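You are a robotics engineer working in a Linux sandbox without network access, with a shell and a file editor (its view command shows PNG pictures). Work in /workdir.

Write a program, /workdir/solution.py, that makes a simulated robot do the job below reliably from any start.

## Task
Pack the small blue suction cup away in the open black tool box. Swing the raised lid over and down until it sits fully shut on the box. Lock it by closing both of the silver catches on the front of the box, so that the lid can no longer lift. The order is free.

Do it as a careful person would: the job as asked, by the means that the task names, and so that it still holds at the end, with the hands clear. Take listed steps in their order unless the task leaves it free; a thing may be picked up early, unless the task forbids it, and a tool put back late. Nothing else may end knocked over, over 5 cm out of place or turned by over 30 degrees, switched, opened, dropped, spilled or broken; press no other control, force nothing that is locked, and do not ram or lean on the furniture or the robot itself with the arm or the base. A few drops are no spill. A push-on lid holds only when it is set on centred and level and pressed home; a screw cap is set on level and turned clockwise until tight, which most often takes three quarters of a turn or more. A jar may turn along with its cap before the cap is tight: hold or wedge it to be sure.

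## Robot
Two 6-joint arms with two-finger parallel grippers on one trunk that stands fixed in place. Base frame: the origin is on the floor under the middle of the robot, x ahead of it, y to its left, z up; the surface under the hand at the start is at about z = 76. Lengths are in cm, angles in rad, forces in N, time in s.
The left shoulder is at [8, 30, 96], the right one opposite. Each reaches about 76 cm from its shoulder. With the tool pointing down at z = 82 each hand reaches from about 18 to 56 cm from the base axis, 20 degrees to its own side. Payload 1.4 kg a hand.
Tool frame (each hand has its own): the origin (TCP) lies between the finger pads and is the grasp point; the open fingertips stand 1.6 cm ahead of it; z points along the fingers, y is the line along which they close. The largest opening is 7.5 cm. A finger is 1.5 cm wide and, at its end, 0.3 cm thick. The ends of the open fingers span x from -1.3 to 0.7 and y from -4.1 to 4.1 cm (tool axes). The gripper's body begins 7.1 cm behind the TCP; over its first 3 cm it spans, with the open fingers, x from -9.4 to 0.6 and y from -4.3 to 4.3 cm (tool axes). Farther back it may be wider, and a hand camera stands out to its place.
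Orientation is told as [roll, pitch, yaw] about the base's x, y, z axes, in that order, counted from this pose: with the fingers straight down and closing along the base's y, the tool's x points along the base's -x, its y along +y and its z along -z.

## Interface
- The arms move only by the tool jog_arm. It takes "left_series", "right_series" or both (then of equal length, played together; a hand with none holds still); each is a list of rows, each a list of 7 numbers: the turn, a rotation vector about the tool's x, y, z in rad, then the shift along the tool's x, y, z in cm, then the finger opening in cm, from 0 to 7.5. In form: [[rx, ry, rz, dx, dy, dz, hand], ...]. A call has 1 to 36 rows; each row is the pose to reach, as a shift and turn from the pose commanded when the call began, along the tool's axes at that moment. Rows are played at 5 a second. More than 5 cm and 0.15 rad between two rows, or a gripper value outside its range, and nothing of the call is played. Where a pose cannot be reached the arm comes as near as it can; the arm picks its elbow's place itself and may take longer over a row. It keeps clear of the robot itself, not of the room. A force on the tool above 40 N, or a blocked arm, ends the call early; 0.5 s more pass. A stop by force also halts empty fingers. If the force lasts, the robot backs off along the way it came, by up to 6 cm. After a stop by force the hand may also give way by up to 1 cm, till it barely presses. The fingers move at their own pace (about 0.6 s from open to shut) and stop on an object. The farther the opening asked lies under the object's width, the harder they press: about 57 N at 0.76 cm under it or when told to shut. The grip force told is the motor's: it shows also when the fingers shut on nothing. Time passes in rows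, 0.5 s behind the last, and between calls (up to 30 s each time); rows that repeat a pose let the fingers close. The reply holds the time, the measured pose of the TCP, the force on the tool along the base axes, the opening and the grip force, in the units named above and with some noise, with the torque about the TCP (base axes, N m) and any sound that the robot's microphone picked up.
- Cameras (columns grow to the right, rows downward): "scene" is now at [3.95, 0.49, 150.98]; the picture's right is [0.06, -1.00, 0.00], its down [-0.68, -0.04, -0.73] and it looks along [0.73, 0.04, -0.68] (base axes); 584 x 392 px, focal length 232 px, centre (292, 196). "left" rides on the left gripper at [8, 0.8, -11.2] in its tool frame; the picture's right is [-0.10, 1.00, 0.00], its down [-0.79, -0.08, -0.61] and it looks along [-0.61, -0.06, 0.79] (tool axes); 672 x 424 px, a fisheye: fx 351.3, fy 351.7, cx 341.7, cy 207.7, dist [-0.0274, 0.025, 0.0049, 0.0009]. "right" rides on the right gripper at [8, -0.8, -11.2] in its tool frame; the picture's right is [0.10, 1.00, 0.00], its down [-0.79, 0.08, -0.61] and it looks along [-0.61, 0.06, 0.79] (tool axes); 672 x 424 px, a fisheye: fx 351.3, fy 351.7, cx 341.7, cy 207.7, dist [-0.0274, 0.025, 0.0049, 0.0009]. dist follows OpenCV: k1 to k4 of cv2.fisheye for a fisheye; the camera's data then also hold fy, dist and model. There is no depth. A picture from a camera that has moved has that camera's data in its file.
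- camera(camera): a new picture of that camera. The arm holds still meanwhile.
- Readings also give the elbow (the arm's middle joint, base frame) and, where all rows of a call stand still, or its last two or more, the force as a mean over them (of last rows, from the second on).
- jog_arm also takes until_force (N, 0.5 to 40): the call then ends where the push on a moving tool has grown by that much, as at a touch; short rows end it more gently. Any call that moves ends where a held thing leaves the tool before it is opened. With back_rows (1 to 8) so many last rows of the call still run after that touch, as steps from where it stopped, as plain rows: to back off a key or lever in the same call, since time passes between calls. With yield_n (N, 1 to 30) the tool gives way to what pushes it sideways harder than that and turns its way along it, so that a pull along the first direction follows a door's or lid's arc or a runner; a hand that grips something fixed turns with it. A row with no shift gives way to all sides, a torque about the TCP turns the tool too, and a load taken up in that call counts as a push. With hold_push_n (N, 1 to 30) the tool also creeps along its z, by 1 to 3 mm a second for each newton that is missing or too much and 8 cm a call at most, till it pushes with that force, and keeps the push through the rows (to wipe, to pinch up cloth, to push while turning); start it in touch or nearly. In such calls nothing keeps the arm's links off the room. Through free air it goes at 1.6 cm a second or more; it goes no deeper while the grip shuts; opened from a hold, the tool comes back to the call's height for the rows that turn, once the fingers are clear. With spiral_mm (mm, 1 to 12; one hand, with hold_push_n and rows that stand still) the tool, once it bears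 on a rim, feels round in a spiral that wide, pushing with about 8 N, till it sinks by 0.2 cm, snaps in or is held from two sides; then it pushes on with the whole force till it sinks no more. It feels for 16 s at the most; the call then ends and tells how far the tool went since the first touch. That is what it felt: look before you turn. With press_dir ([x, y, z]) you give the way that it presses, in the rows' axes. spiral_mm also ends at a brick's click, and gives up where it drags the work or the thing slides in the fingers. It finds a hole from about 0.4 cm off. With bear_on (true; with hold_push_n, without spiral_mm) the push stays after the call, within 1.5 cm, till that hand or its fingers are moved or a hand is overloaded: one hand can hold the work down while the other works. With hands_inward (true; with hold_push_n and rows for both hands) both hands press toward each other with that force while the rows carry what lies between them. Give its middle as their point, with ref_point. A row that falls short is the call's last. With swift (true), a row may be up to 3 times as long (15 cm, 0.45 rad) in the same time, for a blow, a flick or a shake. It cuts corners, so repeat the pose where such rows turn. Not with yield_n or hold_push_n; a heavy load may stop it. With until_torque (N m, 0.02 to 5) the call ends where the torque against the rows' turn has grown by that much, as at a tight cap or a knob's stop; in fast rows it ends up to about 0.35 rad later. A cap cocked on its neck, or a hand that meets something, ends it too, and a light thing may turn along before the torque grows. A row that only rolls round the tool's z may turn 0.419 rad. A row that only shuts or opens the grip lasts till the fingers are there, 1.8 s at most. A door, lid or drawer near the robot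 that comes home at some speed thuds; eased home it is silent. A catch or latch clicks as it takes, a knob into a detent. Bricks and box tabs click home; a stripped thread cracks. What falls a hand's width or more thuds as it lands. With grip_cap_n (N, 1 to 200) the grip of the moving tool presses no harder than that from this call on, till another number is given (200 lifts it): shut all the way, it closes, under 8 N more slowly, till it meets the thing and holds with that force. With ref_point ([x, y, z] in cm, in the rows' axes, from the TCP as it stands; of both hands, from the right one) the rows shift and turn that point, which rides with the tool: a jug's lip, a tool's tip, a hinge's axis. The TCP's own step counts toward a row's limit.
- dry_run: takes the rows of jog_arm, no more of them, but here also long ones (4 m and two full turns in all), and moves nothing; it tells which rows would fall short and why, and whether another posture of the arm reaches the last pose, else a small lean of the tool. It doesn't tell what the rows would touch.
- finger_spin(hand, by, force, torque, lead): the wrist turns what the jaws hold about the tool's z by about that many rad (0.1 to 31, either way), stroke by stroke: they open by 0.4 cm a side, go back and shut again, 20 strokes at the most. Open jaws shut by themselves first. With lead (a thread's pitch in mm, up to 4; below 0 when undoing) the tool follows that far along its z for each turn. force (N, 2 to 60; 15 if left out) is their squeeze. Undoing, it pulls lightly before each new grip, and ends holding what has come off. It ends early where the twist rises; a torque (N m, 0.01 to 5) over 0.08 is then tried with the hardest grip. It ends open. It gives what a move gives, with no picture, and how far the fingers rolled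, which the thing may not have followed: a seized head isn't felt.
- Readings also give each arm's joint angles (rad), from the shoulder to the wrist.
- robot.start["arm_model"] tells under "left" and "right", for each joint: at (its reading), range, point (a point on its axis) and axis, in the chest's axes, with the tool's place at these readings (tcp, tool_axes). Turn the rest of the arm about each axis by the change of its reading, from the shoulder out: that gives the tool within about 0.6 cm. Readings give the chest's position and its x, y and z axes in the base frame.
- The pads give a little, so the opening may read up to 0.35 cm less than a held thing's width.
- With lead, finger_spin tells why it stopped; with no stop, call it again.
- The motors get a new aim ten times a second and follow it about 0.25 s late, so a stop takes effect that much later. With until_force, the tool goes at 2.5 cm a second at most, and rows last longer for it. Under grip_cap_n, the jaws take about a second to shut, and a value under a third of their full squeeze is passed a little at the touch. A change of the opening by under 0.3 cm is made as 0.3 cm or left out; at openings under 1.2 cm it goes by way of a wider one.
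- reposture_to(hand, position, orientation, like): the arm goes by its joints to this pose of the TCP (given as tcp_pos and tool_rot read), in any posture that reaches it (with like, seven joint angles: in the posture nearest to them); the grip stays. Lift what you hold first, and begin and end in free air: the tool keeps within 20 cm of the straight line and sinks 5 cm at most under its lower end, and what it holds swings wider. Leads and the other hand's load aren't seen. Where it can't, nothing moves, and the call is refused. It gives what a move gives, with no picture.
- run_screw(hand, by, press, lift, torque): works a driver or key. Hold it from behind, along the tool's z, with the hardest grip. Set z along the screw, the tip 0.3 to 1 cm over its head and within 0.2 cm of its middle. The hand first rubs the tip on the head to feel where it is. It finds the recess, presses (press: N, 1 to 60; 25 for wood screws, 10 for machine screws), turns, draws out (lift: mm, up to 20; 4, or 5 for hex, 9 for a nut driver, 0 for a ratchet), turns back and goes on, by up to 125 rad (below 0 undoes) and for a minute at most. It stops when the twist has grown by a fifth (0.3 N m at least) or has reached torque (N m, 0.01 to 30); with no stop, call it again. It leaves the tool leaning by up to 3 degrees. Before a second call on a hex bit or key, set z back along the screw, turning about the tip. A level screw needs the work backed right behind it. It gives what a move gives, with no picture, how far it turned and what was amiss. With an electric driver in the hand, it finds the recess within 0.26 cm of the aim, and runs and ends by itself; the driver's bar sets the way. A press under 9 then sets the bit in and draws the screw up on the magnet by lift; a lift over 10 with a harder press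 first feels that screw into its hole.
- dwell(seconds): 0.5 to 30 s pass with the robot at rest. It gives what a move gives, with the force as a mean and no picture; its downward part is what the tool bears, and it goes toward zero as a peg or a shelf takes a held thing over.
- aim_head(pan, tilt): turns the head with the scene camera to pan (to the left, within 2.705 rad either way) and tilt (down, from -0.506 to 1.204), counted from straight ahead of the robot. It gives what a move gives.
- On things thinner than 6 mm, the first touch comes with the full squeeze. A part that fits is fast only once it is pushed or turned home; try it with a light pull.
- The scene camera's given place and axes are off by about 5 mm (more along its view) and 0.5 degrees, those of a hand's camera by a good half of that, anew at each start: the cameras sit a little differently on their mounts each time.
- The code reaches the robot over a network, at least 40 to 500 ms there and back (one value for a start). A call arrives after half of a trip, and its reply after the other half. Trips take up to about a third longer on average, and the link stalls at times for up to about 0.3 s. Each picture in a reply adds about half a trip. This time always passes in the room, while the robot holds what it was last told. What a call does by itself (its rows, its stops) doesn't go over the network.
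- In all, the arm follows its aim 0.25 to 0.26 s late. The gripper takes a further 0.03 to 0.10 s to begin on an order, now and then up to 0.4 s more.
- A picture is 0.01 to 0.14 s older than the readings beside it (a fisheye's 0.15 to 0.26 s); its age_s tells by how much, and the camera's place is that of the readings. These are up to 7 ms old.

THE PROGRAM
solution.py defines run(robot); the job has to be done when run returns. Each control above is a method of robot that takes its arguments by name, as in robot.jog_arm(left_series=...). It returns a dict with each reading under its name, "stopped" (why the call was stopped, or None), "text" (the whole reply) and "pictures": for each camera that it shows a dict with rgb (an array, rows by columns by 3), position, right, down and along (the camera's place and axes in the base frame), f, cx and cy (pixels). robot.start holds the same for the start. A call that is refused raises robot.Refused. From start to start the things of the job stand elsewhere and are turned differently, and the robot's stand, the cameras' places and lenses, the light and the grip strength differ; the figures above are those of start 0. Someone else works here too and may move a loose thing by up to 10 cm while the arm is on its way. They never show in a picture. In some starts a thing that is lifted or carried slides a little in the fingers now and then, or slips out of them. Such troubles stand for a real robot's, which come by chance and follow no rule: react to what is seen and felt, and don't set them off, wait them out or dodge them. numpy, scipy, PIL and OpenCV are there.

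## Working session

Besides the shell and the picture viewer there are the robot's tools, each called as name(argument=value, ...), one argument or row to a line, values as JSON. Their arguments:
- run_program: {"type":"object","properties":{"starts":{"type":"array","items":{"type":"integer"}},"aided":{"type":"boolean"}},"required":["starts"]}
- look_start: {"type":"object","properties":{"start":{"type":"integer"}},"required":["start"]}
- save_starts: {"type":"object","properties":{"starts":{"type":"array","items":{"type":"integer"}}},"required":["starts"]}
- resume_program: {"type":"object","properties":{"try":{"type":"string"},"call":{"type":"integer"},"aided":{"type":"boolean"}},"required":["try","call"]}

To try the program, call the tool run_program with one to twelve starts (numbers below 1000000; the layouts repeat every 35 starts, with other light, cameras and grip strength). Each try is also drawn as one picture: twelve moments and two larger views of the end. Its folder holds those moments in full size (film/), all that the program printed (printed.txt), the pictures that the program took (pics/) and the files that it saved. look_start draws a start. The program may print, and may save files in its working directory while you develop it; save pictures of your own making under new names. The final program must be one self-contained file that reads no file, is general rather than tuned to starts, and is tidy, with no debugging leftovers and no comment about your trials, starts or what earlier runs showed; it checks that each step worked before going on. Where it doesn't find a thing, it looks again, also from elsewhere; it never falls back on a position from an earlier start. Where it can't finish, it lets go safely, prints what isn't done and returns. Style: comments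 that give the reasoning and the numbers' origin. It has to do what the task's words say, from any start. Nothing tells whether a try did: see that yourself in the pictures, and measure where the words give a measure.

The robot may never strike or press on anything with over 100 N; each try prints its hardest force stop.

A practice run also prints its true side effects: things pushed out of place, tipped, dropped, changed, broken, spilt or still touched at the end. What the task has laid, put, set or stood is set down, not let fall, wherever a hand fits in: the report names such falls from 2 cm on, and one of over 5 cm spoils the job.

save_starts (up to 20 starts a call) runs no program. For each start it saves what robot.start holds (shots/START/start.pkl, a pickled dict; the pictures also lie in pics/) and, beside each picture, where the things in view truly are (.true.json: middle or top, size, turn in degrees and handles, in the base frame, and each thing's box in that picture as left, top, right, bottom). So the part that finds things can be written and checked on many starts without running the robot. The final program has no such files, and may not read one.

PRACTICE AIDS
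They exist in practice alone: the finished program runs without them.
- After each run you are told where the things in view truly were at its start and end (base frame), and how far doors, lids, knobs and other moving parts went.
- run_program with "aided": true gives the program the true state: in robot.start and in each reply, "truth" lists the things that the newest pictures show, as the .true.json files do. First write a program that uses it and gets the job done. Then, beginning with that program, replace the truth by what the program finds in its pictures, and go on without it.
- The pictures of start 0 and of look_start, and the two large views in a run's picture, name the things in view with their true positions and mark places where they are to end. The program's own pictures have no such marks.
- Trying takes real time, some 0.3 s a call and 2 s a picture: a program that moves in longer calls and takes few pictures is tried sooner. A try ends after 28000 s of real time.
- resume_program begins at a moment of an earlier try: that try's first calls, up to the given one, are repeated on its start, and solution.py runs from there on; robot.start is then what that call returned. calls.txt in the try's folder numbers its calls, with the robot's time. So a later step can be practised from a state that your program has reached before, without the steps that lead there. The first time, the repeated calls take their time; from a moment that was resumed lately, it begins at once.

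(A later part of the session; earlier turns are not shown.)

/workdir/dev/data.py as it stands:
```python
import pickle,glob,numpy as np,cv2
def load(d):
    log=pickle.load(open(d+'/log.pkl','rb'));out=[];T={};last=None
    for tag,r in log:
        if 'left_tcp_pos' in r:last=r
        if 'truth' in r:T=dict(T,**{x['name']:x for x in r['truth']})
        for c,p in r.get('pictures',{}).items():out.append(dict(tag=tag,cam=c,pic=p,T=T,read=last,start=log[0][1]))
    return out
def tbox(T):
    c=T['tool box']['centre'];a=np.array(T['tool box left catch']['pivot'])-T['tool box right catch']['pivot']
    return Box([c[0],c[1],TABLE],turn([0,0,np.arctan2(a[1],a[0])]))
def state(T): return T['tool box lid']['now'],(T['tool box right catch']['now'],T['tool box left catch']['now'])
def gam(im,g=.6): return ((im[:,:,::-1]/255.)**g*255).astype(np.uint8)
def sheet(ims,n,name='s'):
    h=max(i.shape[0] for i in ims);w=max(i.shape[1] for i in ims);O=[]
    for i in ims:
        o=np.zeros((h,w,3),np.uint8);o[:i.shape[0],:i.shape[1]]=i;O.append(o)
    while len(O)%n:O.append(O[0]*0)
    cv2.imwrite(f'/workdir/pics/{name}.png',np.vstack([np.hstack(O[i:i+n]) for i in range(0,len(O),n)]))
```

```bash
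cd /workdir; cat dev/s3_see.py
```

```text
# ---------------------------------------------------------------------------
# Vision
# ---------------------------------------------------------------------------

class Sight:
    """A picture with its camera. blind marks the pixels that the robot itself covers."""

    def __init__(self, picture):
        self.rgb = np.asarray(picture["rgb"])
        self.position = np.array(picture["position"], float)
        self.axes = Rotation.from_matrix(np.array([picture[k] for k in ("right", "down", "along")]).T).as_matrix()
        self.focal = np.array([picture["f"], picture.get("fy", picture["f"])])
        self.centre = np.array([picture["cx"], picture["cy"]])
        self.dist = picture["dist"] if picture.get("model") == "fisheye" else None
        # In logarithms, contrasts and colours hardly depend on the light's strength.
        self.log = cv2.GaussianBlur(np.log(self.rgb.astype(np.float32) + 10), (0, 0), 0.7)
        self.blind = np.zeros(self.rgb.shape[:2], np.uint8)

    def moved(self, twist, pivot):
        """The same picture, with the camera turned (rad) about a pivot and shifted."""
        other, rotation = copy.copy(self), turn(twist[:3])
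        other.position, other.axes = pivot + twist[3:] + rotation @ (self.position - pivot), rotation @ self.axes
        return other

    def bent(self, angle):
        return angle * (1 + sum(k * angle ** (2 * i + 2) for i, k in enumerate(self.dist)))

    def pixels(self, points):
        local = (np.asarray(points, float) - self.position) @ self.axes
        if self.dist is None:
            return self.centre + self.focal * local[..., :2] / np.maximum(local[..., 2:], 1.0)
        off = np.linalg.norm(local[..., :2], axis=-1, keepdims=True) + 1e-9
        return self.centre + self.focal * local[..., :2] / off * self.bent(np.arctan2(off, local[..., 2:]))

    def at_height(self, pixels, z):
        """Where the rays through some pixels meet a level plane."""
        flat = (np.asarray(pixels, float) - self.centre) / self.focal
        off = np.linalg.norm(flat, axis=-1, keepdims=True) + 1e-9
        table = np.linspace(0, 1.5, 300)
        angle = np.arctan(off) if self.dist is None else np.interp(off, self.bent(table), table)
        rays = np.concatenate([flat / off * np.sin(angle), np.cos(angle)], -1) @ self.axes.T
        return self.position + rays * (z - self.position[2]) / np.minimum(rays[..., 2:], -1e-6)

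    def hides(self, points, solids, shrink=0.5):
        """Which points lie behind a solid. The solids shrink, so that their own edges stay in view."""
        hidden = np.zeros(len(points), bool)
        for centre, axes, half in solids:
            half = np.maximum(half - shrink, 0.02)
            eye, ray = (self.position - centre) @ axes, (points - self.position) @ axes + 1e-9
            planes = np.stack([(-half - eye) / ray, (half - eye) / ray])
            enter, leave = planes.min(0).max(1), planes.max(0).min(1)
            hidden |= (enter < leave) & (enter < 0.98) & (leave > 0)
        return hidden

    def cover_arm(self, poses):
        """Blank out an arm as the scene camera sees it, with 1 cm to spare for its error."""
        upper_arm = np.linspace(poses.links[0, 1], poses.links[0, 2], 7)
        for centre, radius in zip(np.vstack([poses.centres[0], upper_arm]), np.r_[poses.radii, [4.5] * 7]):
            depth = (centre - self.position) @ self.axes[:, 2]
            if depth > 5:
                cv2.circle(self.blind, tuple(map(int, self.pixels(centre))),
                           int(self.focal[0] * (radius + 1) / depth), 1, -1)

    def cover_fingers(self, tcp, axes, opening):
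        """Blank out the two wedge-shaped fingers and their rail as the hand's camera sees them."""
        finger = np.array([(0.6, 0, 1.6), (-0.7, 0, 1.6), (0.6, 0.3, 1.6), (-0.7, 0.3, 1.6), (0.5, 0, -6.5),
                           (0.5, 2.4, -5), (0.5, 2.4, -6.5), (-9.4, 0, -5.5), (-9.4, 1, -5.5)]) + [0, opening / 2, 0]
        rail = np.array([(x, y, z) for x in (-9.4, 0.6) for y in (-4.3, 0, 4.3) for z in (-6.5, -10)])
        for part in (finger, finger * [1, -1, 1], rail):
            points = ((part[:, None] + part[None]) / 2).reshape(-1, 3)
            cv2.fillConvexPoly(self.blind, cv2.convexHull(self.pixels(tcp + points @ axes.T).astype(np.int32)), 1)
        self.blind = cv2.dilate(self.blind, np.ones((15, 15), np.uint8))


class Outline:
    """Samples of a thing's edges, and the solids that may hide them.

    A row holds a point, the edge's direction, the outward direction, a tone
    (the inside is darker -1, brighter 1, either 0), a radius and a part
    number. A rounded edge is given by its axis and its radius.
    """

    def __init__(self, rows, solids):
        self.rows, self.solids = np.vstack(rows), solids

    def seen(self, sight):
        """The samples in view: their points, pixels, outward normals in the picture, tones and parts."""
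        points, along, outward, (tone, radius, part) = *np.split(self.rows[:, :9], 3, 1), self.rows[:, 9:].T
        side = unit(np.cross(along, points - sight.position))
        lean = (side * outward).sum(1)
        side *= np.where(lean < 0, -1, 1)[:, None]
        points = points + side * radius[:, None]
        pixels = sight.pixels(points)
        # A rounded edge shows only as a silhouette, within its own quarter circle.
        ok = ((radius == 0) | (np.abs(lean) > 0.7)) & ~sight.hides(points, self.solids)
        ok &= (pixels > 3).all(1) & (pixels < np.subtract(sight.rgb.shape[1::-1], 4)).all(1)
        points, pixels = points[ok], pixels[ok]
        normals = unit(sight.pixels(points + 0.05 * along[ok]) - pixels + 1e-9)[:, ::-1] * [1, -1]
        normals *= np.where(((sight.pixels(points + 0.05 * side[ok]) - pixels) * normals).sum(1) < 0, -1, 1)[:, None]
        return points, pixels, normals, tone[ok], part[ok]


def box_outline(box, lid, catches):
    """The edges of the tool box, for given angles of its lid and catches."""
    rows = []

    def edge(place, a, b, outward, tone, radius=0.0, part=-1):
        start, end = place(a), place(b)
        count = max(3, int(np.linalg.norm(end - start) / (0.5 if tone > 0 else 1.5)))
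        traits = np.r_[unit(end - start), unit(place(np.add(a, outward)) - start), tone, radius, part]
        rows.append(np.c_[np.linspace(start, end, 2 * count + 1)[1::2], np.tile(traits, (count, 1))])

    def on_lid(point):
        return box.on_lid(lid, point)

    x, y, z = HALF_LENGTH - CORNER, HALF_WIDTH - CORNER, LID_DEPTH - CORNER
    ys = {-1: LID_BACK + CORNER, 1: LID_REACH - CORNER}
    raised = lid > 20
    for s in (-1, 1):
        edge(box.at, [-x, s * HALF_WIDTH, RIM], [x, s * HALF_WIDTH, RIM], [0, s, 1], 0)
        edge(box.at, [s * HALF_LENGTH, -y, RIM], [s * HALF_LENGTH, y, RIM], [s, 0, 1], 0)
        # The foot is drawn in a little.
        edge(box.at, [-x, s * 10.0, 0.2], [x, s * 10.0, 0.2], [0, s, -1], -1)
        edge(box.at, [s * 19.55, -y, 0.2], [s * 19.55, y, 0.2], [s, 0, -1], -1)
        edge(on_lid, [-x, ys[s], z], [x, ys[s], z], [0, s, 1], -1, CORNER, LID)
        edge(on_lid, [s * x, ys[-1], z], [s * x, ys[1], z], [s, 0, 1], -1, CORNER, LID)
        if raised:
            edge(on_lid, [-x, ys[s] + s * CORNER, 0.2], [x, ys[s] + s * CORNER, 0.2], [0, s, -1], 0, 0, LID)
            edge(on_lid, [s * HALF_LENGTH, ys[-1], 0.2], [s * HALF_LENGTH, ys[1], 0.2], [s, 0, -1], 0, 0, LID)
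        for t in (-1, 1):
            edge(box.at, [s * x, t * y, 1.5], [s * x, t * y, RIM], [s, t, 0], -1, CORNER)
            edge(on_lid, [s * x, ys[t], 0], [s * x, ys[t], z], [s, t, 0], -1, CORNER, LID)
    # Each catch has three silver plates: a keeper on the lid, a base on the box and the flap.
    for which, (x, angle) in enumerate(zip(CATCH_X, catches)):
        def on_flap(point):
            return box.on_flap(which, angle, point)

        for s in (-1, 1):
            edge(on_lid, [x + s * 2.05, 21.45, -0.5], [x + s * 2.05, 21.45, 2.3], [s, 0, 0], 1, 0, LID)
            edge(box.at, [x + s * 2.3, 10.95, 9.6], [x + s * 2.3, 10.95, 12.65], [s, 0, 0], 1)
            edge(on_flap, [s * FLAP_HALF, 0, 0], [s * FLAP_HALF, 0, FLAP_LENGTH], [s, 0, 0], 1, 0, which)
        edge(on_lid, [x - 2.05, 21.45, 2.3], [x + 2.05, 21.45, 2.3], [0, 0, 1], 1, 0, LID)
        edge(on_flap, [-FLAP_HALF, 0, FLAP_LENGTH], [FLAP_HALF, 0, FLAP_LENGTH], [0, 0, 1], 1, 0, which)
        if raised:
            edge(on_lid, [x - 2.05, 21.45, -0.5], [x + 2.05, 21.45, -0.5], [0, 0, -1], 1, 0, LID)
            edge(box.at, [x - 2.3, 10.95, 12.65], [x + 2.3, 10.95, 12.65], [0, 0, 1], 1)
    flaps = [(centre, axes, half + [0.4, 0, 0.4]) for centre, axes, half in box.flaps(catches)]
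    return Outline(rows, (box.walls() if raised else box.body()) + box.lid(lid)[:1] + flaps)


def cup_outline(cup, solids):
    """The rim of the cup's disc, the two bevelled rims of its knob, and the sides of its stem."""
    first = unit(np.cross(cup.axis, [0.3, 0.1, 0.6]))
    ring = np.linspace(0, 2 * np.pi, 32, endpoint=False)[:, None]
    radial = np.cos(ring) * first + np.sin(ring) * np.cross(cup.axis, first)
    rows = [np.c_[cup.base + height * cup.axis + (radius - bevel) * radial, np.cross(cup.axis, radial),
                  unit(radial + end * cup.axis), np.tile([0, bevel, -1], (32, 1))]
            for height, radius, end, bevel in ((0.05, DISC_RADIUS, -1, 0), (KNOB_HEIGHT - 0.3, KNOB_RADIUS, -1, 0.1),
                                               (KNOB_HEIGHT + 0.25, KNOB_RADIUS, 1, 0.15))]
    rows += [np.r_[cup.base + height * cup.axis, cup.axis, side, 0, STEM_RADIUS, -1]
             for height in (1.5, 1.9, 2.3, 2.7) for side in radial[::8]]
    return Outline(rows, solids)


LID = 2             # the lid's part number in an Outline; the flaps are 0 and 1
FAIR_EDGE = 0.4     # the strength credited where the robot hides an edge: neither for nor against a fit
GOOD_FIT = 0.6      # an outline that lies on its object agrees by 0.65 to 0.85, a misplaced one by about 0.5 or less


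def edge_strength(step):
    """From 0 to 1. A step of 12 % in brightness, a few times the cameras' grain, counts half."""
    return step ** 2 / (step ** 2 + 0.12 ** 2)


def edges_across(sight, pixels, normals, tone, span):
    """For each sample, the edges found within span pixels along its normal, and where the picture is blind."""
    offsets = np.arange(-span - 1, span + 2.0)[None, :, None, None] * normals[:, None, None]
    beside = np.array([-1.5, 0, 1.5])[None, None, :, None] * (normals[:, ::-1] * [1, -1])[:, None, None]
    grid = (pixels[:, None, None] + offsets + beside).astype(np.float32).reshape(len(pixels), -1, 2)
    colour = cv2.remap(sight.log, grid, None, cv2.INTER_LINEAR, borderMode=cv2.BORDER_REPLICATE)
    colour = colour.reshape(len(pixels), -1, 3, 3).mean(2)
    blind = cv2.remap(sight.blind, grid, None, cv2.INTER_NEAREST, borderValue=1)
    blind = blind.reshape(len(pixels), -1, 3).any(2)[:, 1:-1]
    change = colour[:, :-2] - colour[:, 2:]
    # Silver mirrors its surroundings, so an edge of the wrong tone still counts a little.
    step = np.sqrt((change ** 2).mean(2)) * np.where(tone[:, None] * change.mean(2) < 0, 0.3, 1)
    peak = (step >= np.roll(step, 1, 1)) & (step >= np.roll(step, -1, 1))
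    return edge_strength(step) * (peak & ~blind), blind


def agreement(sight, outline, part=None, slack=2.0):
    """How well each uncovered sample of an outline, or of one part, lies within slack pixels of an edge (0 to 1)."""
    _, pixels, normals, tone, parts = outline.seen(sight)
    chosen = np.ones(len(parts), bool) if part is None else parts == part
    if not chosen.any():
        return np.zeros(0)
    # A flap on its own may mirror anything, so its tone does not count.
    span, tone = int(2.5 * slack), tone * (part in (None, LID))
    strength, blind = edges_across(sight, pixels[chosen], normals[chosen], tone[chosen], span)
    return (strength * np.exp(-0.5 * (np.arange(-span, span + 1) / slack) ** 2)).max(1)[~blind[:, span]]


def merit(fit):
    """One number for an agreement, by which outlines of different lengths can be compared."""
    return (fit - FAIR_EDGE).sum()


def fit_outline(sight, outline, pivot, doubt, spans):
    """The twist of the camera about a pivot that lays the outline on the picture's edges.

    doubt is the twist's prior covariance. The search draws twists, keeps the
    best and draws again round them, over ever shorter spans of pixels.
    """
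    random, twist, spread, prior = np.random.default_rng(0), np.zeros(6), doubt, np.linalg.inv(doubt)
    for span in spans:
        now = sight.moved(twist, pivot)
        points, pixels, normals, tone, _ = outline.seen(now)
        if len(points) < 20:
            break
        slopes = np.stack([((now.moved(nudge, pivot + twist[3:]).pixels(points) - pixels) * normals).sum(1)
                           for nudge in 1e-3 * np.eye(6)]) / 1e-3
        strength, blind = edges_across(now, pixels, normals, tone, span)
        # Reward nearness to an edge, on a grid of third pixels for the fine rounds.
        fine = 3 if span <= 6 else 1
        apart = np.arange(-span * fine, span * fine + 1)[:, None] / fine - np.arange(-span, span + 1)
        nearness = np.exp(-0.5 * (apart / max(1.3, span / 10)) ** 2).astype(np.float32)
        reward = (strength.astype(np.float32)[:, None] * nearness).max(2)
        reward = np.maximum(reward, FAIR_EDGE * np.repeat(blind, fine, 1)[:, :reward.shape[1]])
        reward = np.pad(reward, ((0, 0), (1, 1)), constant_values=FAIR_EDGE / 2)
        centre = np.zeros(6)
        for _ in range(7):
            tries = np.vstack([centre, random.multivariate_normal(centre, spread, 2500)])
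            column = np.clip(np.rint((tries @ slopes + span) * fine + 1), 0, reward.shape[1] - 1).astype(int)
            score = reward[np.arange(len(points)), column].sum(1) - ((tries + twist) @ prior * (tries + twist)).sum(1)
            best = tries[np.argsort(-score)[:60]]
            centre, spread = best[:20].mean(0), 1.2 * np.cov(best.T) + 0.2 * spread
        twist, spread = twist + centre, 2 * spread + 0.01 * doubt
    return twist


def fit_box(sight, guess, lid, catches):
    """Refine a box in the scene camera's picture: the box, the sight that matches it, and the agreement."""
    # Nine unknowns: the camera's stated error (0.5 degrees, 5 mm, more along
    # its view) and the box's own place. Together they make the one twist seen.
    lever = np.cross(np.eye(3), guess.origin - sight.position)
    slopes = np.zeros((6, 9))
    slopes[:3, :3], slopes[3:, :3], slopes[3:, 3:6] = np.eye(3), lever.T, sight.axes
    slopes[3, 6] = slopes[4, 7] = slopes[2, 8] = -1
    prior = np.diag([0.006] * 3 + [0.35, 0.35, 0.6] + [2.0, 2.0, 0.08]) ** 2
    doubt = slopes @ prior @ slopes.T
    outline = box_outline(guess, lid, catches)
    twist = fit_outline(sight, outline, guess.origin, doubt, (10, 6, 4))
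    unknowns = prior @ slopes.T @ np.linalg.solve(doubt, twist)
    box = Box(*(guess.origin[:2] + unknowns[6:8]), guess.yaw + np.degrees(unknowns[8]))
    matched = sight.moved(slopes[:, :6] @ unknowns[:6], guess.origin)
    return box, matched, agreement(matched, box_outline(box, lid, catches))


def search_box(sight, lid, catches):
    """Guesses of the box's place, best first: all the table within reach, turned up to 30 degrees."""
    grey = sight.log.mean(2)
    gx, gy = (cv2.Sobel(grey, cv2.CV_32F, *order) / 4 for order in ((1, 0), (0, 1)))
    ways = np.linspace(0, 2 * np.pi, 12, endpoint=False)
    rising = np.stack([edge_strength(np.maximum(gx * np.cos(w) + gy * np.sin(w), 0) * 0.7) for w in ways])
    maps = np.concatenate([rising, np.maximum(rising, np.roll(rising, 6, 0))])
    # Clutter has edges everywhere and every way: count only what stands out from its surroundings.
    maps = np.stack([cv2.GaussianBlur(m, (0, 0), 1.2) - cv2.GaussianBlur(m, (0, 0), 6) for m in maps])
    maps = np.pad(maps * (sight.blind == 0), ((0, 0), (1, 1), (1, 1)))
    found = []
    # The grid is laid out in patches, within which the box looks much the same.
    shifts = np.stack(np.meshgrid(np.arange(-11.0, 12), np.arange(-10.0, 10), [0.0]), -1).reshape(-1, 1, 3)
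    for x, y, yaw in np.stack(np.meshgrid([46, 69], [-25, -5, 15], np.arange(-30, 31, 3)), -1).reshape(-1, 3):
        points, _, normals, tone, _ = (a[::2] for a in box_outline(Box(x, y, yaw), lid, catches).seen(sight))
        way = np.rint(np.arctan2(normals[:, 1], normals[:, 0]) / ways[1] + 6 * (tone > 0)).astype(int) % 12
        u, v = np.clip(np.rint(sight.pixels(points + shifts)) + 1, 0, np.subtract(maps.shape[:0:-1], 1)).astype(int).T
        score = maps[(way + 12 * (tone == 0))[:, None], v, u].sum(0)
        found.append((score.max(), Box(*([x, y] + shifts[score.argmax(), 0, :2]), yaw)))
    guesses = []
    for _, box in sorted(found, key=lambda entry: -entry[0]):
        if all(box.apart(other) > 3 for other in guesses):
            guesses.append(box)
    return guesses[:3]


def at_hand(box, point):
    """Whether a point lies where the left hand can get at it: in the box, or on the table in front of it."""
    return box.holds(point) or (box.local(point)[1] > 0 and 20 < point[0] < 82 and point[1] < 55)


def blue_spots(sight):
    """Patches with the colour of the cup's knob and stem, largest first: the thickest place and the area of each."""
    # Blue against red, after taking out the colour cast that the room's greys show.
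    blue = sight.log[..., 2] - sight.log[..., 0]
    green = sight.log[..., 1] - (sight.log[..., 2] + sight.log[..., 0]) / 2
    grey = (np.abs(blue) < 0.35) & (np.abs(green) < 0.15) & (sight.rgb.max(2) < 245)
    if grey.any():
        blue, green = blue - np.median(blue[grey]), green - np.median(green[grey])
    # The knob has a blue of 0.5 or more, three times the disc's, and none of the green of turquoise things.
    count, labels, stats, _ = cv2.connectedComponentsWithStats(((blue > 0.3) & (green < 0.1)).astype(np.uint8))
    for label in 1 + np.argsort(-stats[1:count, cv2.CC_STAT_AREA])[:30]:
        patch = labels == label
        depth = np.percentile(blue[patch], 90)
        core = patch & (blue > 0.55 * depth)
        if depth > 0.4 and np.median(green[core]) < 0.06:
            thickness = cv2.distanceTransform(core.astype(np.uint8), cv2.DIST_L2, 5)
            yield np.argwhere(thickness > 0.85 * thickness.max()).mean(0)[::-1], core.sum()


def knob_area(sight, place):
    return np.pi * (KNOB_RADIUS * sight.focal[0] / np.linalg.norm(place - sight.position)) ** 2


def guess_cup(sight, box):
    """Where to look for the cup, or None. To the scene camera it is a few blurred pixels, with no shape to fit."""
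    for pixel, area in blue_spots(sight):
        place = sight.at_height(pixel, TABLE + 3)
        if at_hand(box, place) and 0.2 < area / knob_area(sight, place) < 4:
            return Cup(place + 0.8 * UP)
    return None


def find_cup(sight, box, solids):
    """The cup in a picture of the hand's camera, or None. solids are the things that may hide a part of it."""
    fits = [(None, GOOD_FIT)]
    for pixel, area in blue_spots(sight):
        ray = unit(sight.at_height(pixel, TABLE) - sight.position)
        places = [place for place in sight.position + np.geomspace(9, 60, 55)[:, None] * ray
                  if -1 < place[2] - TABLE < 6 and at_hand(box, place) and 0.2 < area / knob_area(sight, place) < 4]
        # Standing is by far the likeliest, and from some sides a lying cup looks much the same.
        for heading in [None, *range(0, 360, 30)]:
            cup, fit = fit_cup(sight, places, heading, max(2.0, np.sqrt(area) / 7), solids)
            if heading is None and fit > 0.75:
                return cup
            fits.append((cup, fit - 0.04 * (heading is not None)))
    return max(fits, key=lambda entry: entry[1])[0]


def fit_cup(sight, places, heading, slack, solids):
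    """Fit a cup whose knob or stem is near one of some places along a ray: the cup and its agreement."""
    axis = Cup(UP, heading).axis
    guesses = [Cup(place + up * axis, heading) for place in places for up in (0, 0.7, 1.4)]
    guesses = [cup for cup in guesses if abs(cup.over_table()) < 1.6]
    if not guesses:
        return None, 0.0
    # From low down, the table's height leaves the distance open; then the size in the picture tells it.
    guess = max(guesses, key=lambda cup: merit(agreement(sight, cup_outline(cup, solids), slack=slack))
                - cup.over_table() ** 2)
    # The guess is unsure by 3 mm across the ray, by a tenth along it and by 7 mm in height.
    ray = guess.knob - sight.position
    certainty = np.linalg.inv(0.3 ** 2 * np.eye(3) + 0.1 ** 2 * np.outer(ray, ray)) + np.diag(UP) / 0.7 ** 2
    doubt = np.diag([1e-6, 1e-6, 1e-6 if heading is None else 0.2 ** 2, 0, 0, 0])
    doubt[3:, 3:] = np.linalg.inv(certainty)
    twist = fit_outline(sight, cup_outline(guess, solids), guess.knob, doubt, (int(4 * slack), 8, 4))
    cup = Cup(guess.knob - twist[3:], None if heading is None else heading - np.degrees(twist[2]))
    fit = agreement(sight, cup_outline(cup, solids))
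    return cup, fit.mean() if len(fit) > 30 else 0.0
```

```bash
cd /workdir; cat dev/s4_hand.py dev/dbg2.py dev/mk.sh dev/show.py dev/lib.py
```

```text
# ---------------------------------------------------------------------------
# One arm
# ---------------------------------------------------------------------------

class Hand:
    """An arm's readings and moves. load holds the spheres of a carried thing, in tool axes."""

    def __init__(self, robot, side):
        self.robot, self.side, self.chain = robot, side, Chain(robot.start, side)
        self.read(robot.start)
        self.opening, self.load = min(OPEN, self.width), NO_SPHERES

    def read(self, reply):
        self.joints = np.array(reply[self.side + "_joint angles"])[self.chain.used]
        self.width = reply[self.side + "_width"]

    def spheres(self):
        return np.vstack([hand_spheres(self.width if len(self.load) else self.opening), self.load])

    def poses(self):
        return Poses(self.chain, self.joints, self.spheres())

    def solids(self):
        """This arm as an obstacle for the other: gripper, camera and forearm."""
        p = self.poses()
        return ([block(p.point([-4.0, 0, -7.0])[0], p.axes[0], [5.0, 3 + self.opening / 2, 8.5]),
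                 block(p.point([5.0, 0, -11.8])[0], p.axes[0], [5.5, 2.0, 2.0])]
                + [block(centre, np.eye(3), [3.3] * 3) for centre in p.centres[0, -7:]])

    def jog(self, rows, **options):
        series = np.c_[rows, [self.opening] * len(rows)].tolist()
        reply = self.robot.jog_arm(**{self.side + "_series": series}, **options)
        self.read(reply)
        return reply

    def grip(self, opening, **options):
        """Move the fingers only. Under a force cap they need a second, which is five rows."""
        self.opening = opening
        return self.jog(np.zeros((5, 6)), **options)

    def follow(self, path, step=3.0):
        """Play a joint path at step cm a row, and return the last reply.

        The robot adds the rows to its last command, while they are counted
        here from the readings. So each move also makes up for the soft arm's
        lag and sag in the move before.
        """
        fine = np.vstack([self.joints, subdivided(np.vstack([self.joints, path]), 0.02)])
        tcp, axes, _ = self.chain.as_read(fine)
        swings = np.linalg.norm(turn_of(axes[1:] @ axes[:-1].transpose(0, 2, 1)), axis=1)
        rows_needed = np.maximum(np.linalg.norm(np.diff(tcp, axis=0), axis=1) / step, swings / 0.12)
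        progress = np.r_[0, np.cumsum(rows_needed + 1e-6)]
        marks = np.linspace(0, progress[-1], 2 + int(progress[-1]))
        tcp, axes, _ = self.chain.as_read(np.column_stack([np.interp(marks, progress, q) for q in fine.T]))
        # 25 rows of 0.12 rad keep a call's rotation vectors under half a turn.
        for k in range(0, len(marks) - 1, 25):
            part = slice(k + 1, k + 26)
            reply = self.jog(np.c_[turn_of(axes[k].T @ axes[part]), (tcp[part] - tcp[k]) @ axes[k]])
            if reply["stopped"] or "out of reach" in reply["text"]:
                break
        return reply

    def miss(self, goal):
        return np.linalg.norm(np.diff(self.chain.as_read(np.array([self.joints, goal]))[0], axis=0))

    def settle(self, goal, within):
        """Nudge the arm through its joints' friction. A miss of 2.5 cm is no lag: something is in the way."""
        for _ in range(3):
            if within < self.miss(goal) < 2.5:
                self.follow([goal], 1.0)

    def lost_load(self):
        # The thinnest part of the cup, its stem, is 0.9 cm thick; the pads give 0.35.
        return len(self.load) > 0 and self.width < 0.4

    def travel(self, goal, solids):
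        """Go through free air to a posture; False if the arm did not get there."""
        path = route(self.chain, self.joints, goal, self.spheres(), solids)
        if path is not None:
            self.follow(path)
        return self.miss(goal) < 2.5

    def corrected(self, sight):
        """A picture of this hand's camera, taken from where the arm is believed to be."""
        (tcp,), (axes,), _ = self.chain.as_read(self.joints[None])
        real = self.poses()
        return sight.moved(np.r_[turn_of(real.axes[0] @ axes.T), real.tcp[0] - tcp], tcp)

    def take_picture(self):
        # The picture is a quarter second older than its readings, so the arm must have come to rest.
        self.read(self.robot.dwell(seconds=0.5))
        sight = Sight(self.robot.camera(camera=self.side)["pictures"][self.side])
        (tcp,), (axes,), _ = self.chain.as_read(self.joints[None])
        sight.cover_fingers(tcp, axes, self.width)
        return sight


# ---------------------------------------------------------------------------
# Plans: each gives a joint path for one skill, and its cost
# ---------------------------------------------------------------------------

def heading_of(target):
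    """The heading in which the left arm reaches for a point."""
    return np.degrees(np.arctan2(target[1] - 30, target[0] - 6))


def plan_view(hand, target, axes, in_hand, solids):
    """A posture that has the target at a given place in front of the fingers."""
    def wishes(p):
        return [p.point(in_hand) - target, 5 * (p.axes - axes).reshape(-1, 9), p.crowding(solids, 4.0)]
    return best_path(hand.chain, [reach(hand.chain, target - axes @ in_hand, axes)], 1, hand.spheres(), wishes)


def up_in_tool(tilt):
    return np.array([-np.sin(np.radians(tilt)), 0.0, -np.cos(np.radians(tilt))])


def plan_grasp(hand, cup, tilt, solids, guess=None):
    """Come at the knob along the fingers, from 10 cm away, with the jaws closing level and across its axis."""
    # The middle of the pads is 3 mm off the TCP. The knob may sit up to 8 mm nearer the
    # fingertips where room is short, and does so when it lies, to clear the table.
    ahead = np.array([10.0, 6.5, 3.5, 0.0])[:, None] * UP + [-0.3, 0, 0]
    least = 0.0 if cup.heading is None else 0.7
    firm = np.array([[0.3, 2, 1], [0.5, 3, 1], [2, 4, 3], [6, 6, 8]])

    def wishes(p):
        off = np.einsum("ni,nij->nj", cup.knob - p.tcp, p.axes) - ahead[p.knot]
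        return [firm[p.knot] * (off - np.clip(off[:, 2:], least, 0.8) * UP), off[:, 2] - least,
                10 * (p.axes[:, 2] - up_in_tool(tilt)), 10 * p.y @ cup.axis,
                p.crowding(solids, 2.5, 1.0), p.crowding(TABLE_TOP, 2.0, -0.3)]

    # What lies between the open fingers' tall wedges, a flap for one, would be clamped as they shut.
    spheres = hand_spheres(GRASP_OPENING, 1.5)
    if guess is not None:
        return optimise(hand.chain, guess, spheres, wishes)
    headings = heading_of(cup.knob) + np.array([-60, -10, 40])
    if cup.heading is not None:
        headings = (cup.heading + np.array([0, 180]) + 180) % 360 - 180
    seeds = [reach(hand.chain, cup.knob + 3 * UP, tool_axes(heading, tilt)) for heading in headings]
    return best_path(hand.chain, seeds, len(ahead), spheres, wishes)


def load_of(cup, tcp, axes):
    spheres = cup.spheres()
    return np.c_[(spheres[:, :3] - tcp) @ axes, spheres[:, 3]]


def plan_place(hand, box, cup, grasp, solids):
    """Lower the cup from above the rim onto the middle part of the box's floor, just as it was on the table."""
    held = Poses(hand.chain, grasp, NO_SPHERES)
    knob, up = (cup.knob - held.tcp[0]) @ held.axes[0], held.axes[0, 2]
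    heights = np.array([13.5, 9.0, 5.0, 2.0, 0.0]) + FLOOR + cup.knob_height
    upright = np.array([3, 4, 5, 7, 10])

    def wishes(p):
        place = box.local(p.point(knob))
        beyond = place[:, :2] - np.clip(place[:, :2], [-12, -4], [12, 4])
        over_floor = p.gaps(TABLE_TOP)[:, p.behind > 7] - FLOOR
        return [4 * (place[:, 2] - heights[p.knot]), 2 * beyond, 0.1 * place[:, :2],
                upright[p.knot, None] * (p.axes[:, 2] - up), p.crowding(solids, 3.0), np.maximum(0, 2.5 - over_floor)]

    spheres = np.vstack([hand_spheres(GRASP_OPENING), load_of(cup, held.tcp[0], held.axes[0])])
    tilt = np.degrees(np.arctan2(-up[0], -up[2]))
    seeds = [reach(hand.chain, box.at([x, 0, 6]), tool_axes(box.yaw - 10, tilt)) for x in (-8, 2)]
    return best_path(hand.chain, seeds, len(heights), spheres, wishes, 8.0)


def plan_push(hand, box, angles, solids):
    """The right fingertips follow a point on the lid's top, near its free edge and beside its handle."""
    targets = np.array([box.on_lid(angle, [-14, 17, LID_DEPTH]) for angle in angles])
    lid, normals = box.lid(np.minimum(angles, LID_OPEN)), box.lid_axes(np.minimum(angles, 95))[:, :, 2]

    def wishes(p):
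        return [3 * (p.point(TIP) - targets[p.knot]), 1.5 * (p.z + normals[p.knot]),
                p.crowding(lid, 3.0, -1.0), p.crowding(solids)]

    seeds = [reach(hand.chain, targets[1], tool_axes(box.yaw + 40, 70))]
    return best_path(hand.chain, seeds, len(angles), hand_spheres(0), wishes)


def plan_support(hand, box, angles, depths, solids):
    """The shut left fingers lie flat under the middle of the lid's front rim, reaching in by the given depths."""
    rims, lid = np.array([box.on_lid(angle, [0, LID_REACH, 0]) for angle in angles]), box.lid(angles)
    # They slope down by 25 degrees while the lid is high, as the wrist needs. At the end
    # they slope by their own taper, so that the lid slides down to their very tips.
    slopes = -np.sin(np.radians(np.clip(angles / 2, 7, 25)))

    def wishes(p):
        way = p.z @ box.axes
        along = depths[p.knot] / np.maximum(0.3, np.hypot(way[:, 1], way[:, 2]))
        off = (p.point(TIP) - along[:, None] * p.z - rims[p.knot]) @ box.axes
        return [4 * off[:, 1:], off[:, 0] - np.clip(off[:, 0], -5, 4), 8 * (way[:, 2] - slopes[p.knot]),
                4 * np.maximum(0, way[:, 1] + 0.85), 8 * p.x[:, 2],
                p.crowding(box.body() + lid, 2.5, -2.5), p.crowding(solids, 2.5)]

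    seeds = [reach(hand.chain, rims[0], tool_axes(box.yaw - 60, 75, -90))]
    return best_path(hand.chain, seeds, len(angles), hand_spheres(0), wishes)


def plan_catch(hand, box, which, angle, solids):
    """The shut left fingertips go under a flap, swing it up about its pivot, press it and draw back."""
    # 3.8 cm from the pivot gives good leverage and leaves 1.3 cm to the flap's end.
    # At 0.9 cm from the flap's middle plane the fingertips touch it.
    steps = ([(angle + 15, 1.5, 8.0), (angle + 15, 1.5, 5.0), (angle + 15, 1.2, 3.8)]
             + [(a, 0.9, 3.8) for a in np.linspace(angle, 0, 9)[1:]] + [(0, 0.2, 3.8), (0, 8.0, 3.0)])
    targets = np.array([box.on_flap(which, a, [0, out, radius]) for a, out, radius in steps])
    flap = box.flap(which, np.minimum([a for a, _, _ in steps], angle))

    def wishes(p):
        return [4 * (p.point([0, 0, 1.1]) - targets[p.knot]), 3 * (p.z @ box.axes[:, 1] + 1),
                p.crowding(box.body() + box.lid(0.0) + flap, 2.5, -0.8), p.crowding(solids, 2.5)]

    seeds = [reach(hand.chain, targets[0], tool_axes(box.yaw - 45, 65, roll)) for roll in (-60, 0, 60)]
    return best_path(hand.chain, seeds, len(steps), hand_spheres(0), wishes, 8.0)


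def plan_clearing(hand, solids):
    """The nearest posture that keeps 8 cm from everything."""
    return optimise(hand.chain, [hand.joints], hand.spheres(), lambda p: [p.crowding(solids, 8.0)], 6.0, hand.joints)




import pickle
LOG=[];STATE={'v':VERBOSE,'T':{}}
np.set_printoptions(suppress=True,linewidth=200,precision=2)
def fmt(a):
    if isinstance(a,(float,np.floating)):return f'{a:.2f}'
    if isinstance(a,tuple):return '('+' '.join(map(fmt,a))+')'
    return str(a)
def truth():
    T=STATE['T']
    return ' '.join(str(T[k].get('now',T[k]['centre'])).replace(' ','') if k in T else '-' for k in('tool box','suction cup','tool box lid','tool box right catch','tool box left catch')) if T else ''
def dbg(*a):
    line=f"{STATE.get('n',0)} "+' '.join(map(fmt,a))+(' | '+truth() if len(a)<4 and STATE['T'] else '')
    LOG.append(('note',{'note':line}));open('notes.txt','a').write(line+'\n')
    if STATE["v"]>1:print(line)
class Logged:
    def __init__(s,robot):
        s._r=robot;s.start=robot.start;s.Refused=robot.Refused;LOG.append(('start',robot.start));STATE['n']=0
    def __getattr__(s,name):
        f=getattr(s._r,name)
        def call(**kw):
            r=f(**kw);STATE['n']+=1;LOG.append((str(STATE['n']),r))
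            if 'truth' in r:STATE['T'].update({x['name']:x for x in r['truth']})
            ex=[l for l in r['text'].split('\n') if l and not l.startswith(('left_','right_','clock','chest','head','left joints','right joints'))]
            if name=='jog_arm' and (ex or r['stopped']):dbg('  !',r['stopped'] or '',ex,'','')
            return r
        return call
real_run=run
def run(robot):
    try:real_run(Logged(robot))
    finally:
        dbg('end');pickle.dump(LOG,open('log.pkl','wb'))
def dbg_pic(hand):
    if STATE['v']:hand.robot.camera(camera=hand.side)
cd /workdir/dev; (cat s1_geom.py s2_plan.py s3_see.py s4_hand.py s5_job.py; echo "VERBOSE=${1:-0}"; cat dbg2.py) > ../solution.py; python -c "import ast;ast.parse(open('/workdir/solution.py').read())"
import sys,pickle,cv2,numpy as np,glob
# usage: show.py run [indices or tags...] ; montage of the program's pictures
d=glob.glob('/workdir/runs/%03d_start%s'%(int(sys.argv[1].split('_')[0]),sys.argv[1].split('_')[1] if '_' in sys.argv[1] else '*'))[0]
log=pickle.load(open(d+'/log.pkl','rb'))
P=[(t,c,p) for t,r in log for c,p in r.get('pictures',{}).items()]
print(' '.join(f'{i}:{t}{c[0]}' for i,(t,c,p) in enumerate(P)))
sel=[int(a) for a in sys.argv[2:]] or range(len(P))
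ims=[]
for i in sel:
    t,c,p=P[i];im=((p['rgb'][:,:,::-1]/255.)**0.7*255).astype(np.uint8)
    if c!='scene': im=im[::-1,::-1]
    o=np.zeros((424,672,3),np.uint8);o[:im.shape[0],:im.shape[1]]=im
    cv2.putText(o,f'{i} {t} {c}',(5,20),0,0.6,(0,255,255),2);ims.append(o)
n=2 if len(ims)<=6 else 3
while len(ims)%n: ims.append(ims[0]*0)
cv2.imwrite('/workdir/pics/s.png',np.vstack([np.hstack(ims[i:i+n]) for i in range(0,len(ims),n)]))
for f in('s1_geom','s2_plan','s3_see','s4_hand'):exec(open(f+'.py').read())
import json,pickle,time,sys,types,glob
from data import load,gam,sheet,state
np.set_printoptions(suppress=True,linewidth=200,precision=2)
def tbox(T):
    c=T['tool box']['centre'];a=np.array(T['tool box left catch']['pivot'])-T['tool box right catch']['pivot']
    return Box(c[0],c[1],np.degrees(np.arctan2(a[1],a[0])))
def hand_at(D,side='left'):
    h=Hand(types.SimpleNamespace(start=D['start']),side);h.read(D['read']);h.opening=h.width;return h
def matched(D):
    b=tbox(D['T']);lid,cs=state(D['T']);v=Sight(D['pic']);h=hand_at(D);p=h.poses();tcp=p.tcp[0]
    v.cover_fingers(tcp,p.axes[0],h.width);o=box_outline(b,float(lid),cs)
    tw=fit_outline(v,o,tcp,np.diag([.045]*3+[.8]*3)**2,(45,20,10,6));m=v.moved(tw,tcp)
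    return b,m,o,tw,v,h
```

```bash
cd /workdir/dev; export OMP_NUM_THREADS=1; python show.py 12_9 0 | tr ' ' '\n' | paste -sd' '; cat data.py; for s in 12 2 1; do echo == $s; grep -v "look\|survey" ../runs/012_start$s/notes.txt | cut -c1-130; done
```

```text
0:starts 1:startr 2:startl 3:2s 4:6s 5:9l 6:12l 7:18l 8:25l 9:28s 10:34l 11:39l 12:44l 13:46s 14:59s 15:63l 16:65s 17:68l 18:80l 19:83l 20:94l 21:97l 22:99s 23:102l 24:104s 25:107l 26:117l 27:120l 28:133l 29:136l 30:146l
import pickle,glob,numpy as np,cv2
def load(d):
    log=pickle.load(open(d+'/log.pkl','rb'));out=[];T={};last=None
    for tag,r in log:
        if 'left_tcp_pos' in r:last=r
        if 'truth' in r:T=dict(T,**{x['name']:x for x in r['truth']})
        for c,p in r.get('pictures',{}).items():out.append(dict(tag=tag,cam=c,pic=p,T=T,read=last,start=log[0][1]))
    return out
def tbox(T):
    c=T['tool box']['centre'];a=np.array(T['tool box left catch']['pivot'])-T['tool box right catch']['pivot']
    return Box([c[0],c[1],TABLE],turn([0,0,np.arctan2(a[1],a[0])]))
def state(T): return T['tool box lid']['now'],(T['tool box right catch']['now'],T['tool box left catch']['now'])
def gam(im,g=.6): return ((im[:,:,::-1]/255.)**g*255).astype(np.uint8)
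def sheet(ims,n,name='s'):
    h=max(i.shape[0] for i in ims);w=max(i.shape[1] for i in ims);O=[]
    for i in ims:
        o=np.zeros((h,w,3),np.uint8);o[:i.shape[0],:i.shape[1]]=i;O.append(o)
    while len(O)%n:O.append(O[0]*0)
    cv2.imwrite(f'/workdir/pics/{name}.png',np.vstack([np.hstack(O[i:i+n]) for i in range(0,len(O),n)]))
== 12
9 cup ([62.18 13.22 79.54] None) | [49.4,-3.0,82.1] [60.6,13.2,78.1] 105.0 100.0 100.0
9 grasp plan 55 4.29 | [49.4,-3.0,82.1] [60.6,13.2,78.1] 105.0 100.0 100.0
12 cup ([61.53 13.47 79.98] None) | [49.4,-3.0,82.1] [60.6,13.2,78.1] 105.0 100.0 100.0
18 cup ([61.6  13.38 79.91] None) | [49.4,-3.0,82.1] [60.6,13.2,78.1] 105.0 100.0 100.0
20 grasp | [49.4,-3.0,82.1] [60.6,13.2,78.1] 105.0 100.0 100.0
21 gripped 1.48 | [49.4,-3.0,82.1] [60.7,13.2,78.1] 105.0 100.0 100.0
23 lifted 1.44 None | [49.4,-3.0,82.1] [59.8,20.3,83.5] 105.0 100.0 100.0
23 place plan 2.15 | [49.4,-3.0,82.1] [59.8,20.3,83.5] 105.0 100.0 100.0
28 placed 1.44 | [49.4,-3.0,82.1] [49.7,-2.8,78.9] 105.0 100.0 100.0
32 cup ([50.55 -2.59 80.9 ] None) | [49.4,-3.0,82.2] [49.6,-2.7,78.5] 105.0 100.0 100.0
48 pushed | [49.4,-3.0,82.2] [49.6,-2.7,78.5] 63.6 100.0 100.0
50 tipped | [49.4,-3.0,82.2] [49.6,-2.7,78.5] 48.8 100.0 100.0
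52 low | [49.4,-3.0,82.2] [49.6,-2.7,78.5] 2.5 100.0 100.0
53 lower | [49.2,-2.7,82.2] [49.3,-2.4,78.5] 2.3 100.0 100.0
54   !  ['heard: thud']  
56 down | [49.0,-2.1,82.2] [49.2,-1.8,78.5] -0.0 100.0 100.0
58 catch plan 8.11 | [49.0,-2.1,82.2] [49.2,-1.8,78.5] -0.0 100.0 100.0
62 catch plan 8.05 | [49.0,-2.1,82.2] [49.2,-1.8,78.5] -0.0 100.0 100.0
66 swing False 0.21 | [49.0,-2.1,82.2] [49.2,-1.8,78.5] -0.0 78.1 100.0
67 swing False 0.22 | [49.0,-2.1,82.2] [49.2,-1.8,78.5] -0.0 56.4 100.0
68 swing False 0.17 | [49.0,-2.1,82.2] [49.2,-1.8,78.5] -0.0 33.0 100.0
69   !  ['heard: click']  
69 swing True 0.31 | [49.0,-2.1,82.2] [49.2,-1.8,78.5] -0.0 0.1 100.0
72 angle 0 80.00 14 0.60
72 catch plan 3.62 | [49.0,-2.1,82.2] [49.2,-1.8,78.5] -0.0 0.1 100.0
75 catch plan 3.65 | [49.0,-2.1,82.2] [49.2,-1.8,78.5] -0.0 0.1 100.0
80 swing False 0.70 | [49.0,-2.1,82.2] [49.2,-1.8,78.5] -0.0 0.1 71.6
81 swing False 0.44 | [49.0,-2.1,82.2] [49.2,-1.8,78.5] -0.0 0.1 61.4
82 swing False 0.34 | [49.0,-2.1,82.2] [49.2,-1.8,78.5] -0.0 0.1 33.3
83   !  ['heard: click']  
83 swing True 0.28 | [49.0,-2.1,82.2] [49.2,-1.8,78.5] -0.0 0.0 0.1
86 angle 1 60.00 27 0.29
88 end | [49.0,-2.1,82.2] [49.2,-1.8,78.5] -0.0 0.0 0.1
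== 2
9 cup ([61.87 14.76 77.74] -8.32) | [61.6,-12.7,82.2] [60.2,14.0,78.1] 105.0 100.0 100.0
9 grasp plan 48 14.85 | [61.6,-12.7,82.2] [60.2,14.0,78.1] 105.0 100.0 100.0
12 cup ([59.55 14.96 79.79] None) | [61.6,-12.7,82.2] [60.2,14.0,78.1] 105.0 100.0 100.0
18 cup ([60.51 14.61 79.03] None) | [61.6,-12.7,82.2] [60.2,14.0,78.1] 105.0 100.0 100.0
18 grasp plan 55 4.57 | [61.6,-12.7,82.2] [60.2,14.0,78.1] 105.0 100.0 100.0
21 cup ([59.73 14.68 80.08] None) | [61.6,-12.7,82.2] [60.2,14.0,78.1] 105.0 100.0 100.0
25 cup ([59.8  14.69 80.14] None) | [61.6,-12.7,82.2] [60.2,14.0,78.1] 105.0 100.0 100.0
29 grasp | [61.6,-12.7,82.2] [60.2,14.0,78.1] 105.0 100.0 100.0
30 gripped 1.44 | [61.6,-12.7,82.2] [60.0,14.0,78.1] 105.0 100.0 100.0
32 lifted 1.44 None | [61.6,-12.7,82.2] [58.3,21.5,82.9] 105.0 100.0 100.0
32 place plan 4.43 | [61.6,-12.7,82.2] [58.3,21.5,82.9] 105.0 100.0 100.0
40 placed 1.44 | [61.6,-12.7,82.1] [58.5,-12.7,78.5] 105.0 100.0 100.0
44 cup None | [61.6,-12.7,82.2] [58.5,-12.7,78.5] 105.0 100.0 100.0
50 cup None | [61.6,-12.7,82.2] [58.5,-12.7,78.5] 105.0 100.0 100.0
53 cup ([ 58.91 -13.36  79.07] None) | [61.6,-12.7,82.2] [58.5,-12.7,78.5] 105.0 100.0 100.0
70 pushed | [61.6,-12.7,82.2] [58.5,-12.7,78.5] 62.7 100.0 100.0
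72 tipped | [61.6,-12.7,82.2] [58.5,-12.7,78.5] 51.2 100.0 100.0
74 low | [61.3,-12.7,82.2] [58.2,-12.7,78.5] 1.6 100.0 100.0
75 lower | [61.3,-12.7,82.2] [58.2,-12.7,78.5] 1.5 100.0 100.0
76   !  ['heard: thud']  
78 down | [61.2,-12.5,82.2] [58.1,-12.5,78.5] -0.0 100.0 100.0
80 catch plan 5.04 | [61.2,-12.5,82.2] [58.1,-12.5,78.5] -0.0 100.0 100.0
83 catch plan 5.13 | [61.2,-12.5,82.2] [58.1,-12.5,78.5] -0.0 100.0 100.0
88 swing False 0.34 | [61.2,-12.5,82.2] [58.1,-12.5,78.5] -0.0 77.7 100.0
89 swing False 0.20 | [61.2,-12.5,82.2] [58.1,-12.5,78.5] -0.0 55.5 100.0
90 swing False 0.53 | [61.2,-12.5,82.2] [58.1,-12.5,78.5] -0.0 37.7 100.0
91   !  ['heard: click']  
91 swing True 0.34 | [61.2,-12.5,82.2] [58.1,-12.5,78.5] -0.0 0.1 100.0
94 angle 0 25.00 27 0.27
94 catch plan 6.60 | [61.2,-12.5,82.2] [58.1,-12.5,78.5] -0.0 0.1 100.0
97 catch plan 6.59 | [61.2,-12.5,82.2] [58.1,-12.5,78.5] -0.0 0.1 100.0
102 swing False 0.84 | [61.2,-12.5,82.2] [58.1,-12.5,78.5] -0.0 0.1 85.5
103 swing False 0.24 | [61.2,-12.5,82.2] [58.1,-12.5,78.5] -0.0 0.1 56.1
104 swing False 0.70 | [61.2,-12.5,82.2] [58.1,-12.5,78.5] -0.0 0.0 39.3
105   !  ['heard: click']  
105 swing True 1.07 | [61.2,-12.5,82.2] [58.1,-12.5,78.5] -0.0 0.0 -0.0
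108 angle 1 80.00 17 0.54
110 end | [61.2,-12.5,82.2] [58.1,-12.5,78.5] -0.0 0.0 0.0
== 1
9 cup ([65.51 10.31 79.69] None) | [62.0,-10.0,82.1] [66.2,9.9,78.1] 105.0 100.0 100.0
9 grasp plan 55 2.21 | [62.0,-10.0,82.1] [66.2,9.9,78.1] 105.0 100.0 100.0
12 cup ([65.48  9.97 79.73] None) | [62.0,-10.0,82.1] [66.2,9.9,78.1] 105.0 100.0 100.0
18 cup ([65.45 10.03 79.87] None) | [62.0,-10.0,82.1] [66.2,9.9,78.1] 105.0 100.0 100.0
22 grasp | [62.0,-10.0,82.1] [66.2,9.9,78.1] 105.0 100.0 100.0
23 gripped 1.44 | [62.0,-10.0,82.1] [66.2,9.9,78.1] 105.0 100.0 100.0
25 lifted 1.44 None | [62.0,-10.0,82.1] [63.5,17.0,83.2] 105.0 100.0 100.0
25 place plan 1.66 | [62.0,-10.0,82.1] [63.5,17.0,83.2] 105.0 100.0 100.0
30 placed 1.44 | [62.0,-10.0,82.2] [61.6,-9.0,78.6] 105.0 100.0 100.0
34 cup ([60.74 -9.11 80.56] None) | [62.0,-10.0,82.2] [61.5,-9.0,78.5] 105.0 100.0 100.0
50 pushed | [62.0,-10.0,82.2] [61.5,-9.0,78.5] 64.4 100.0 100.0
52 tipped | [62.0,-10.0,82.2] [61.5,-9.0,78.5] 49.2 100.0 100.0
54 low | [62.0,-10.0,82.2] [61.5,-9.0,78.5] 4.6 100.0 100.0
55 lower | [62.0,-10.0,82.2] [61.5,-9.0,78.5] 2.0 100.0 100.0
58 down | [62.0,-9.9,82.2] [61.5,-8.9,78.5] -0.0 100.0 100.0
60 catch plan 4.44 | [62.0,-9.9,82.2] [61.5,-8.9,78.5] -0.0 100.0 100.0
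63 catch plan 4.44 | [62.0,-9.9,82.2] [61.5,-8.9,78.5] -0.0 100.0 100.0
68 swing False 0.41 | [62.0,-9.9,82.2] [61.5,-8.9,78.5] -0.0 77.7 100.0
69 swing False 0.20 | [62.0,-9.9,82.2] [61.5,-8.9,78.5] -0.0 57.4 100.0
70 swing False 0.41 | [62.0,-9.9,82.2] [61.5,-8.9,78.5] -0.0 39.0 100.0
71   !  ['heard: click']  
71 swing True 0.15 | [62.0,-9.9,82.2] [61.5,-8.9,78.5] -0.0 0.1 100.0
74 angle 0 60.00 27 0.21
74 catch plan 4.77 | [62.0,-9.9,82.2] [61.5,-8.9,78.5] -0.0 0.1 100.0
77 catch plan 4.80 | [62.0,-9.9,82.2] [61.5,-8.9,78.5] -0.0 0.1 100.0
83 swing False 0.57 | [62.0,-9.9,82.2] [61.5,-8.9,78.5] -0.0 0.1 87.6
84 swing False 0.11 | [62.0,-9.9,82.2] [61.5,-8.9,78.5] -0.0 0.1 60.6
85 swing False 0.83 | [62.0,-9.9,82.2] [61.5,-8.9,78.5] -0.0 0.1 49.7
86 swing False 1.14 | [62.0,-9.9,82.2] [61.5,-8.9,78.5] -0.0 0.0 8.5
87   !  ['heard: click']  
87 swing True 0.63 | [62.0,-9.9,82.2] [61.5,-8.9,78.5] -0.0 0.0 -0.0
90 angle 1 25.00 20 0.39
92 end | [62.0,-9.9,82.2] [61.5,-8.9,78.5] -0.0 0.0 0.0
```

```bash
cd /workdir/dev; export OMP_NUM_THREADS=1; python show.py 12_9 17 18 19 20 26 30 >/dev/null; cp ../pics/s.png ../pics/a.png; python show.py 12_2 0 | paste -sd' '
```

```text
0:starts 1:startr 2:startl 3:2s 4:6s 5:9l 6:12l 7:15s 8:18l 9:21l 10:25l 11:32l 12:35s 13:44l 14:47s 15:50l 16:53l 17:57l 18:62l 19:64s 20:80s 21:83l 22:94l 23:97l 24:108l
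```

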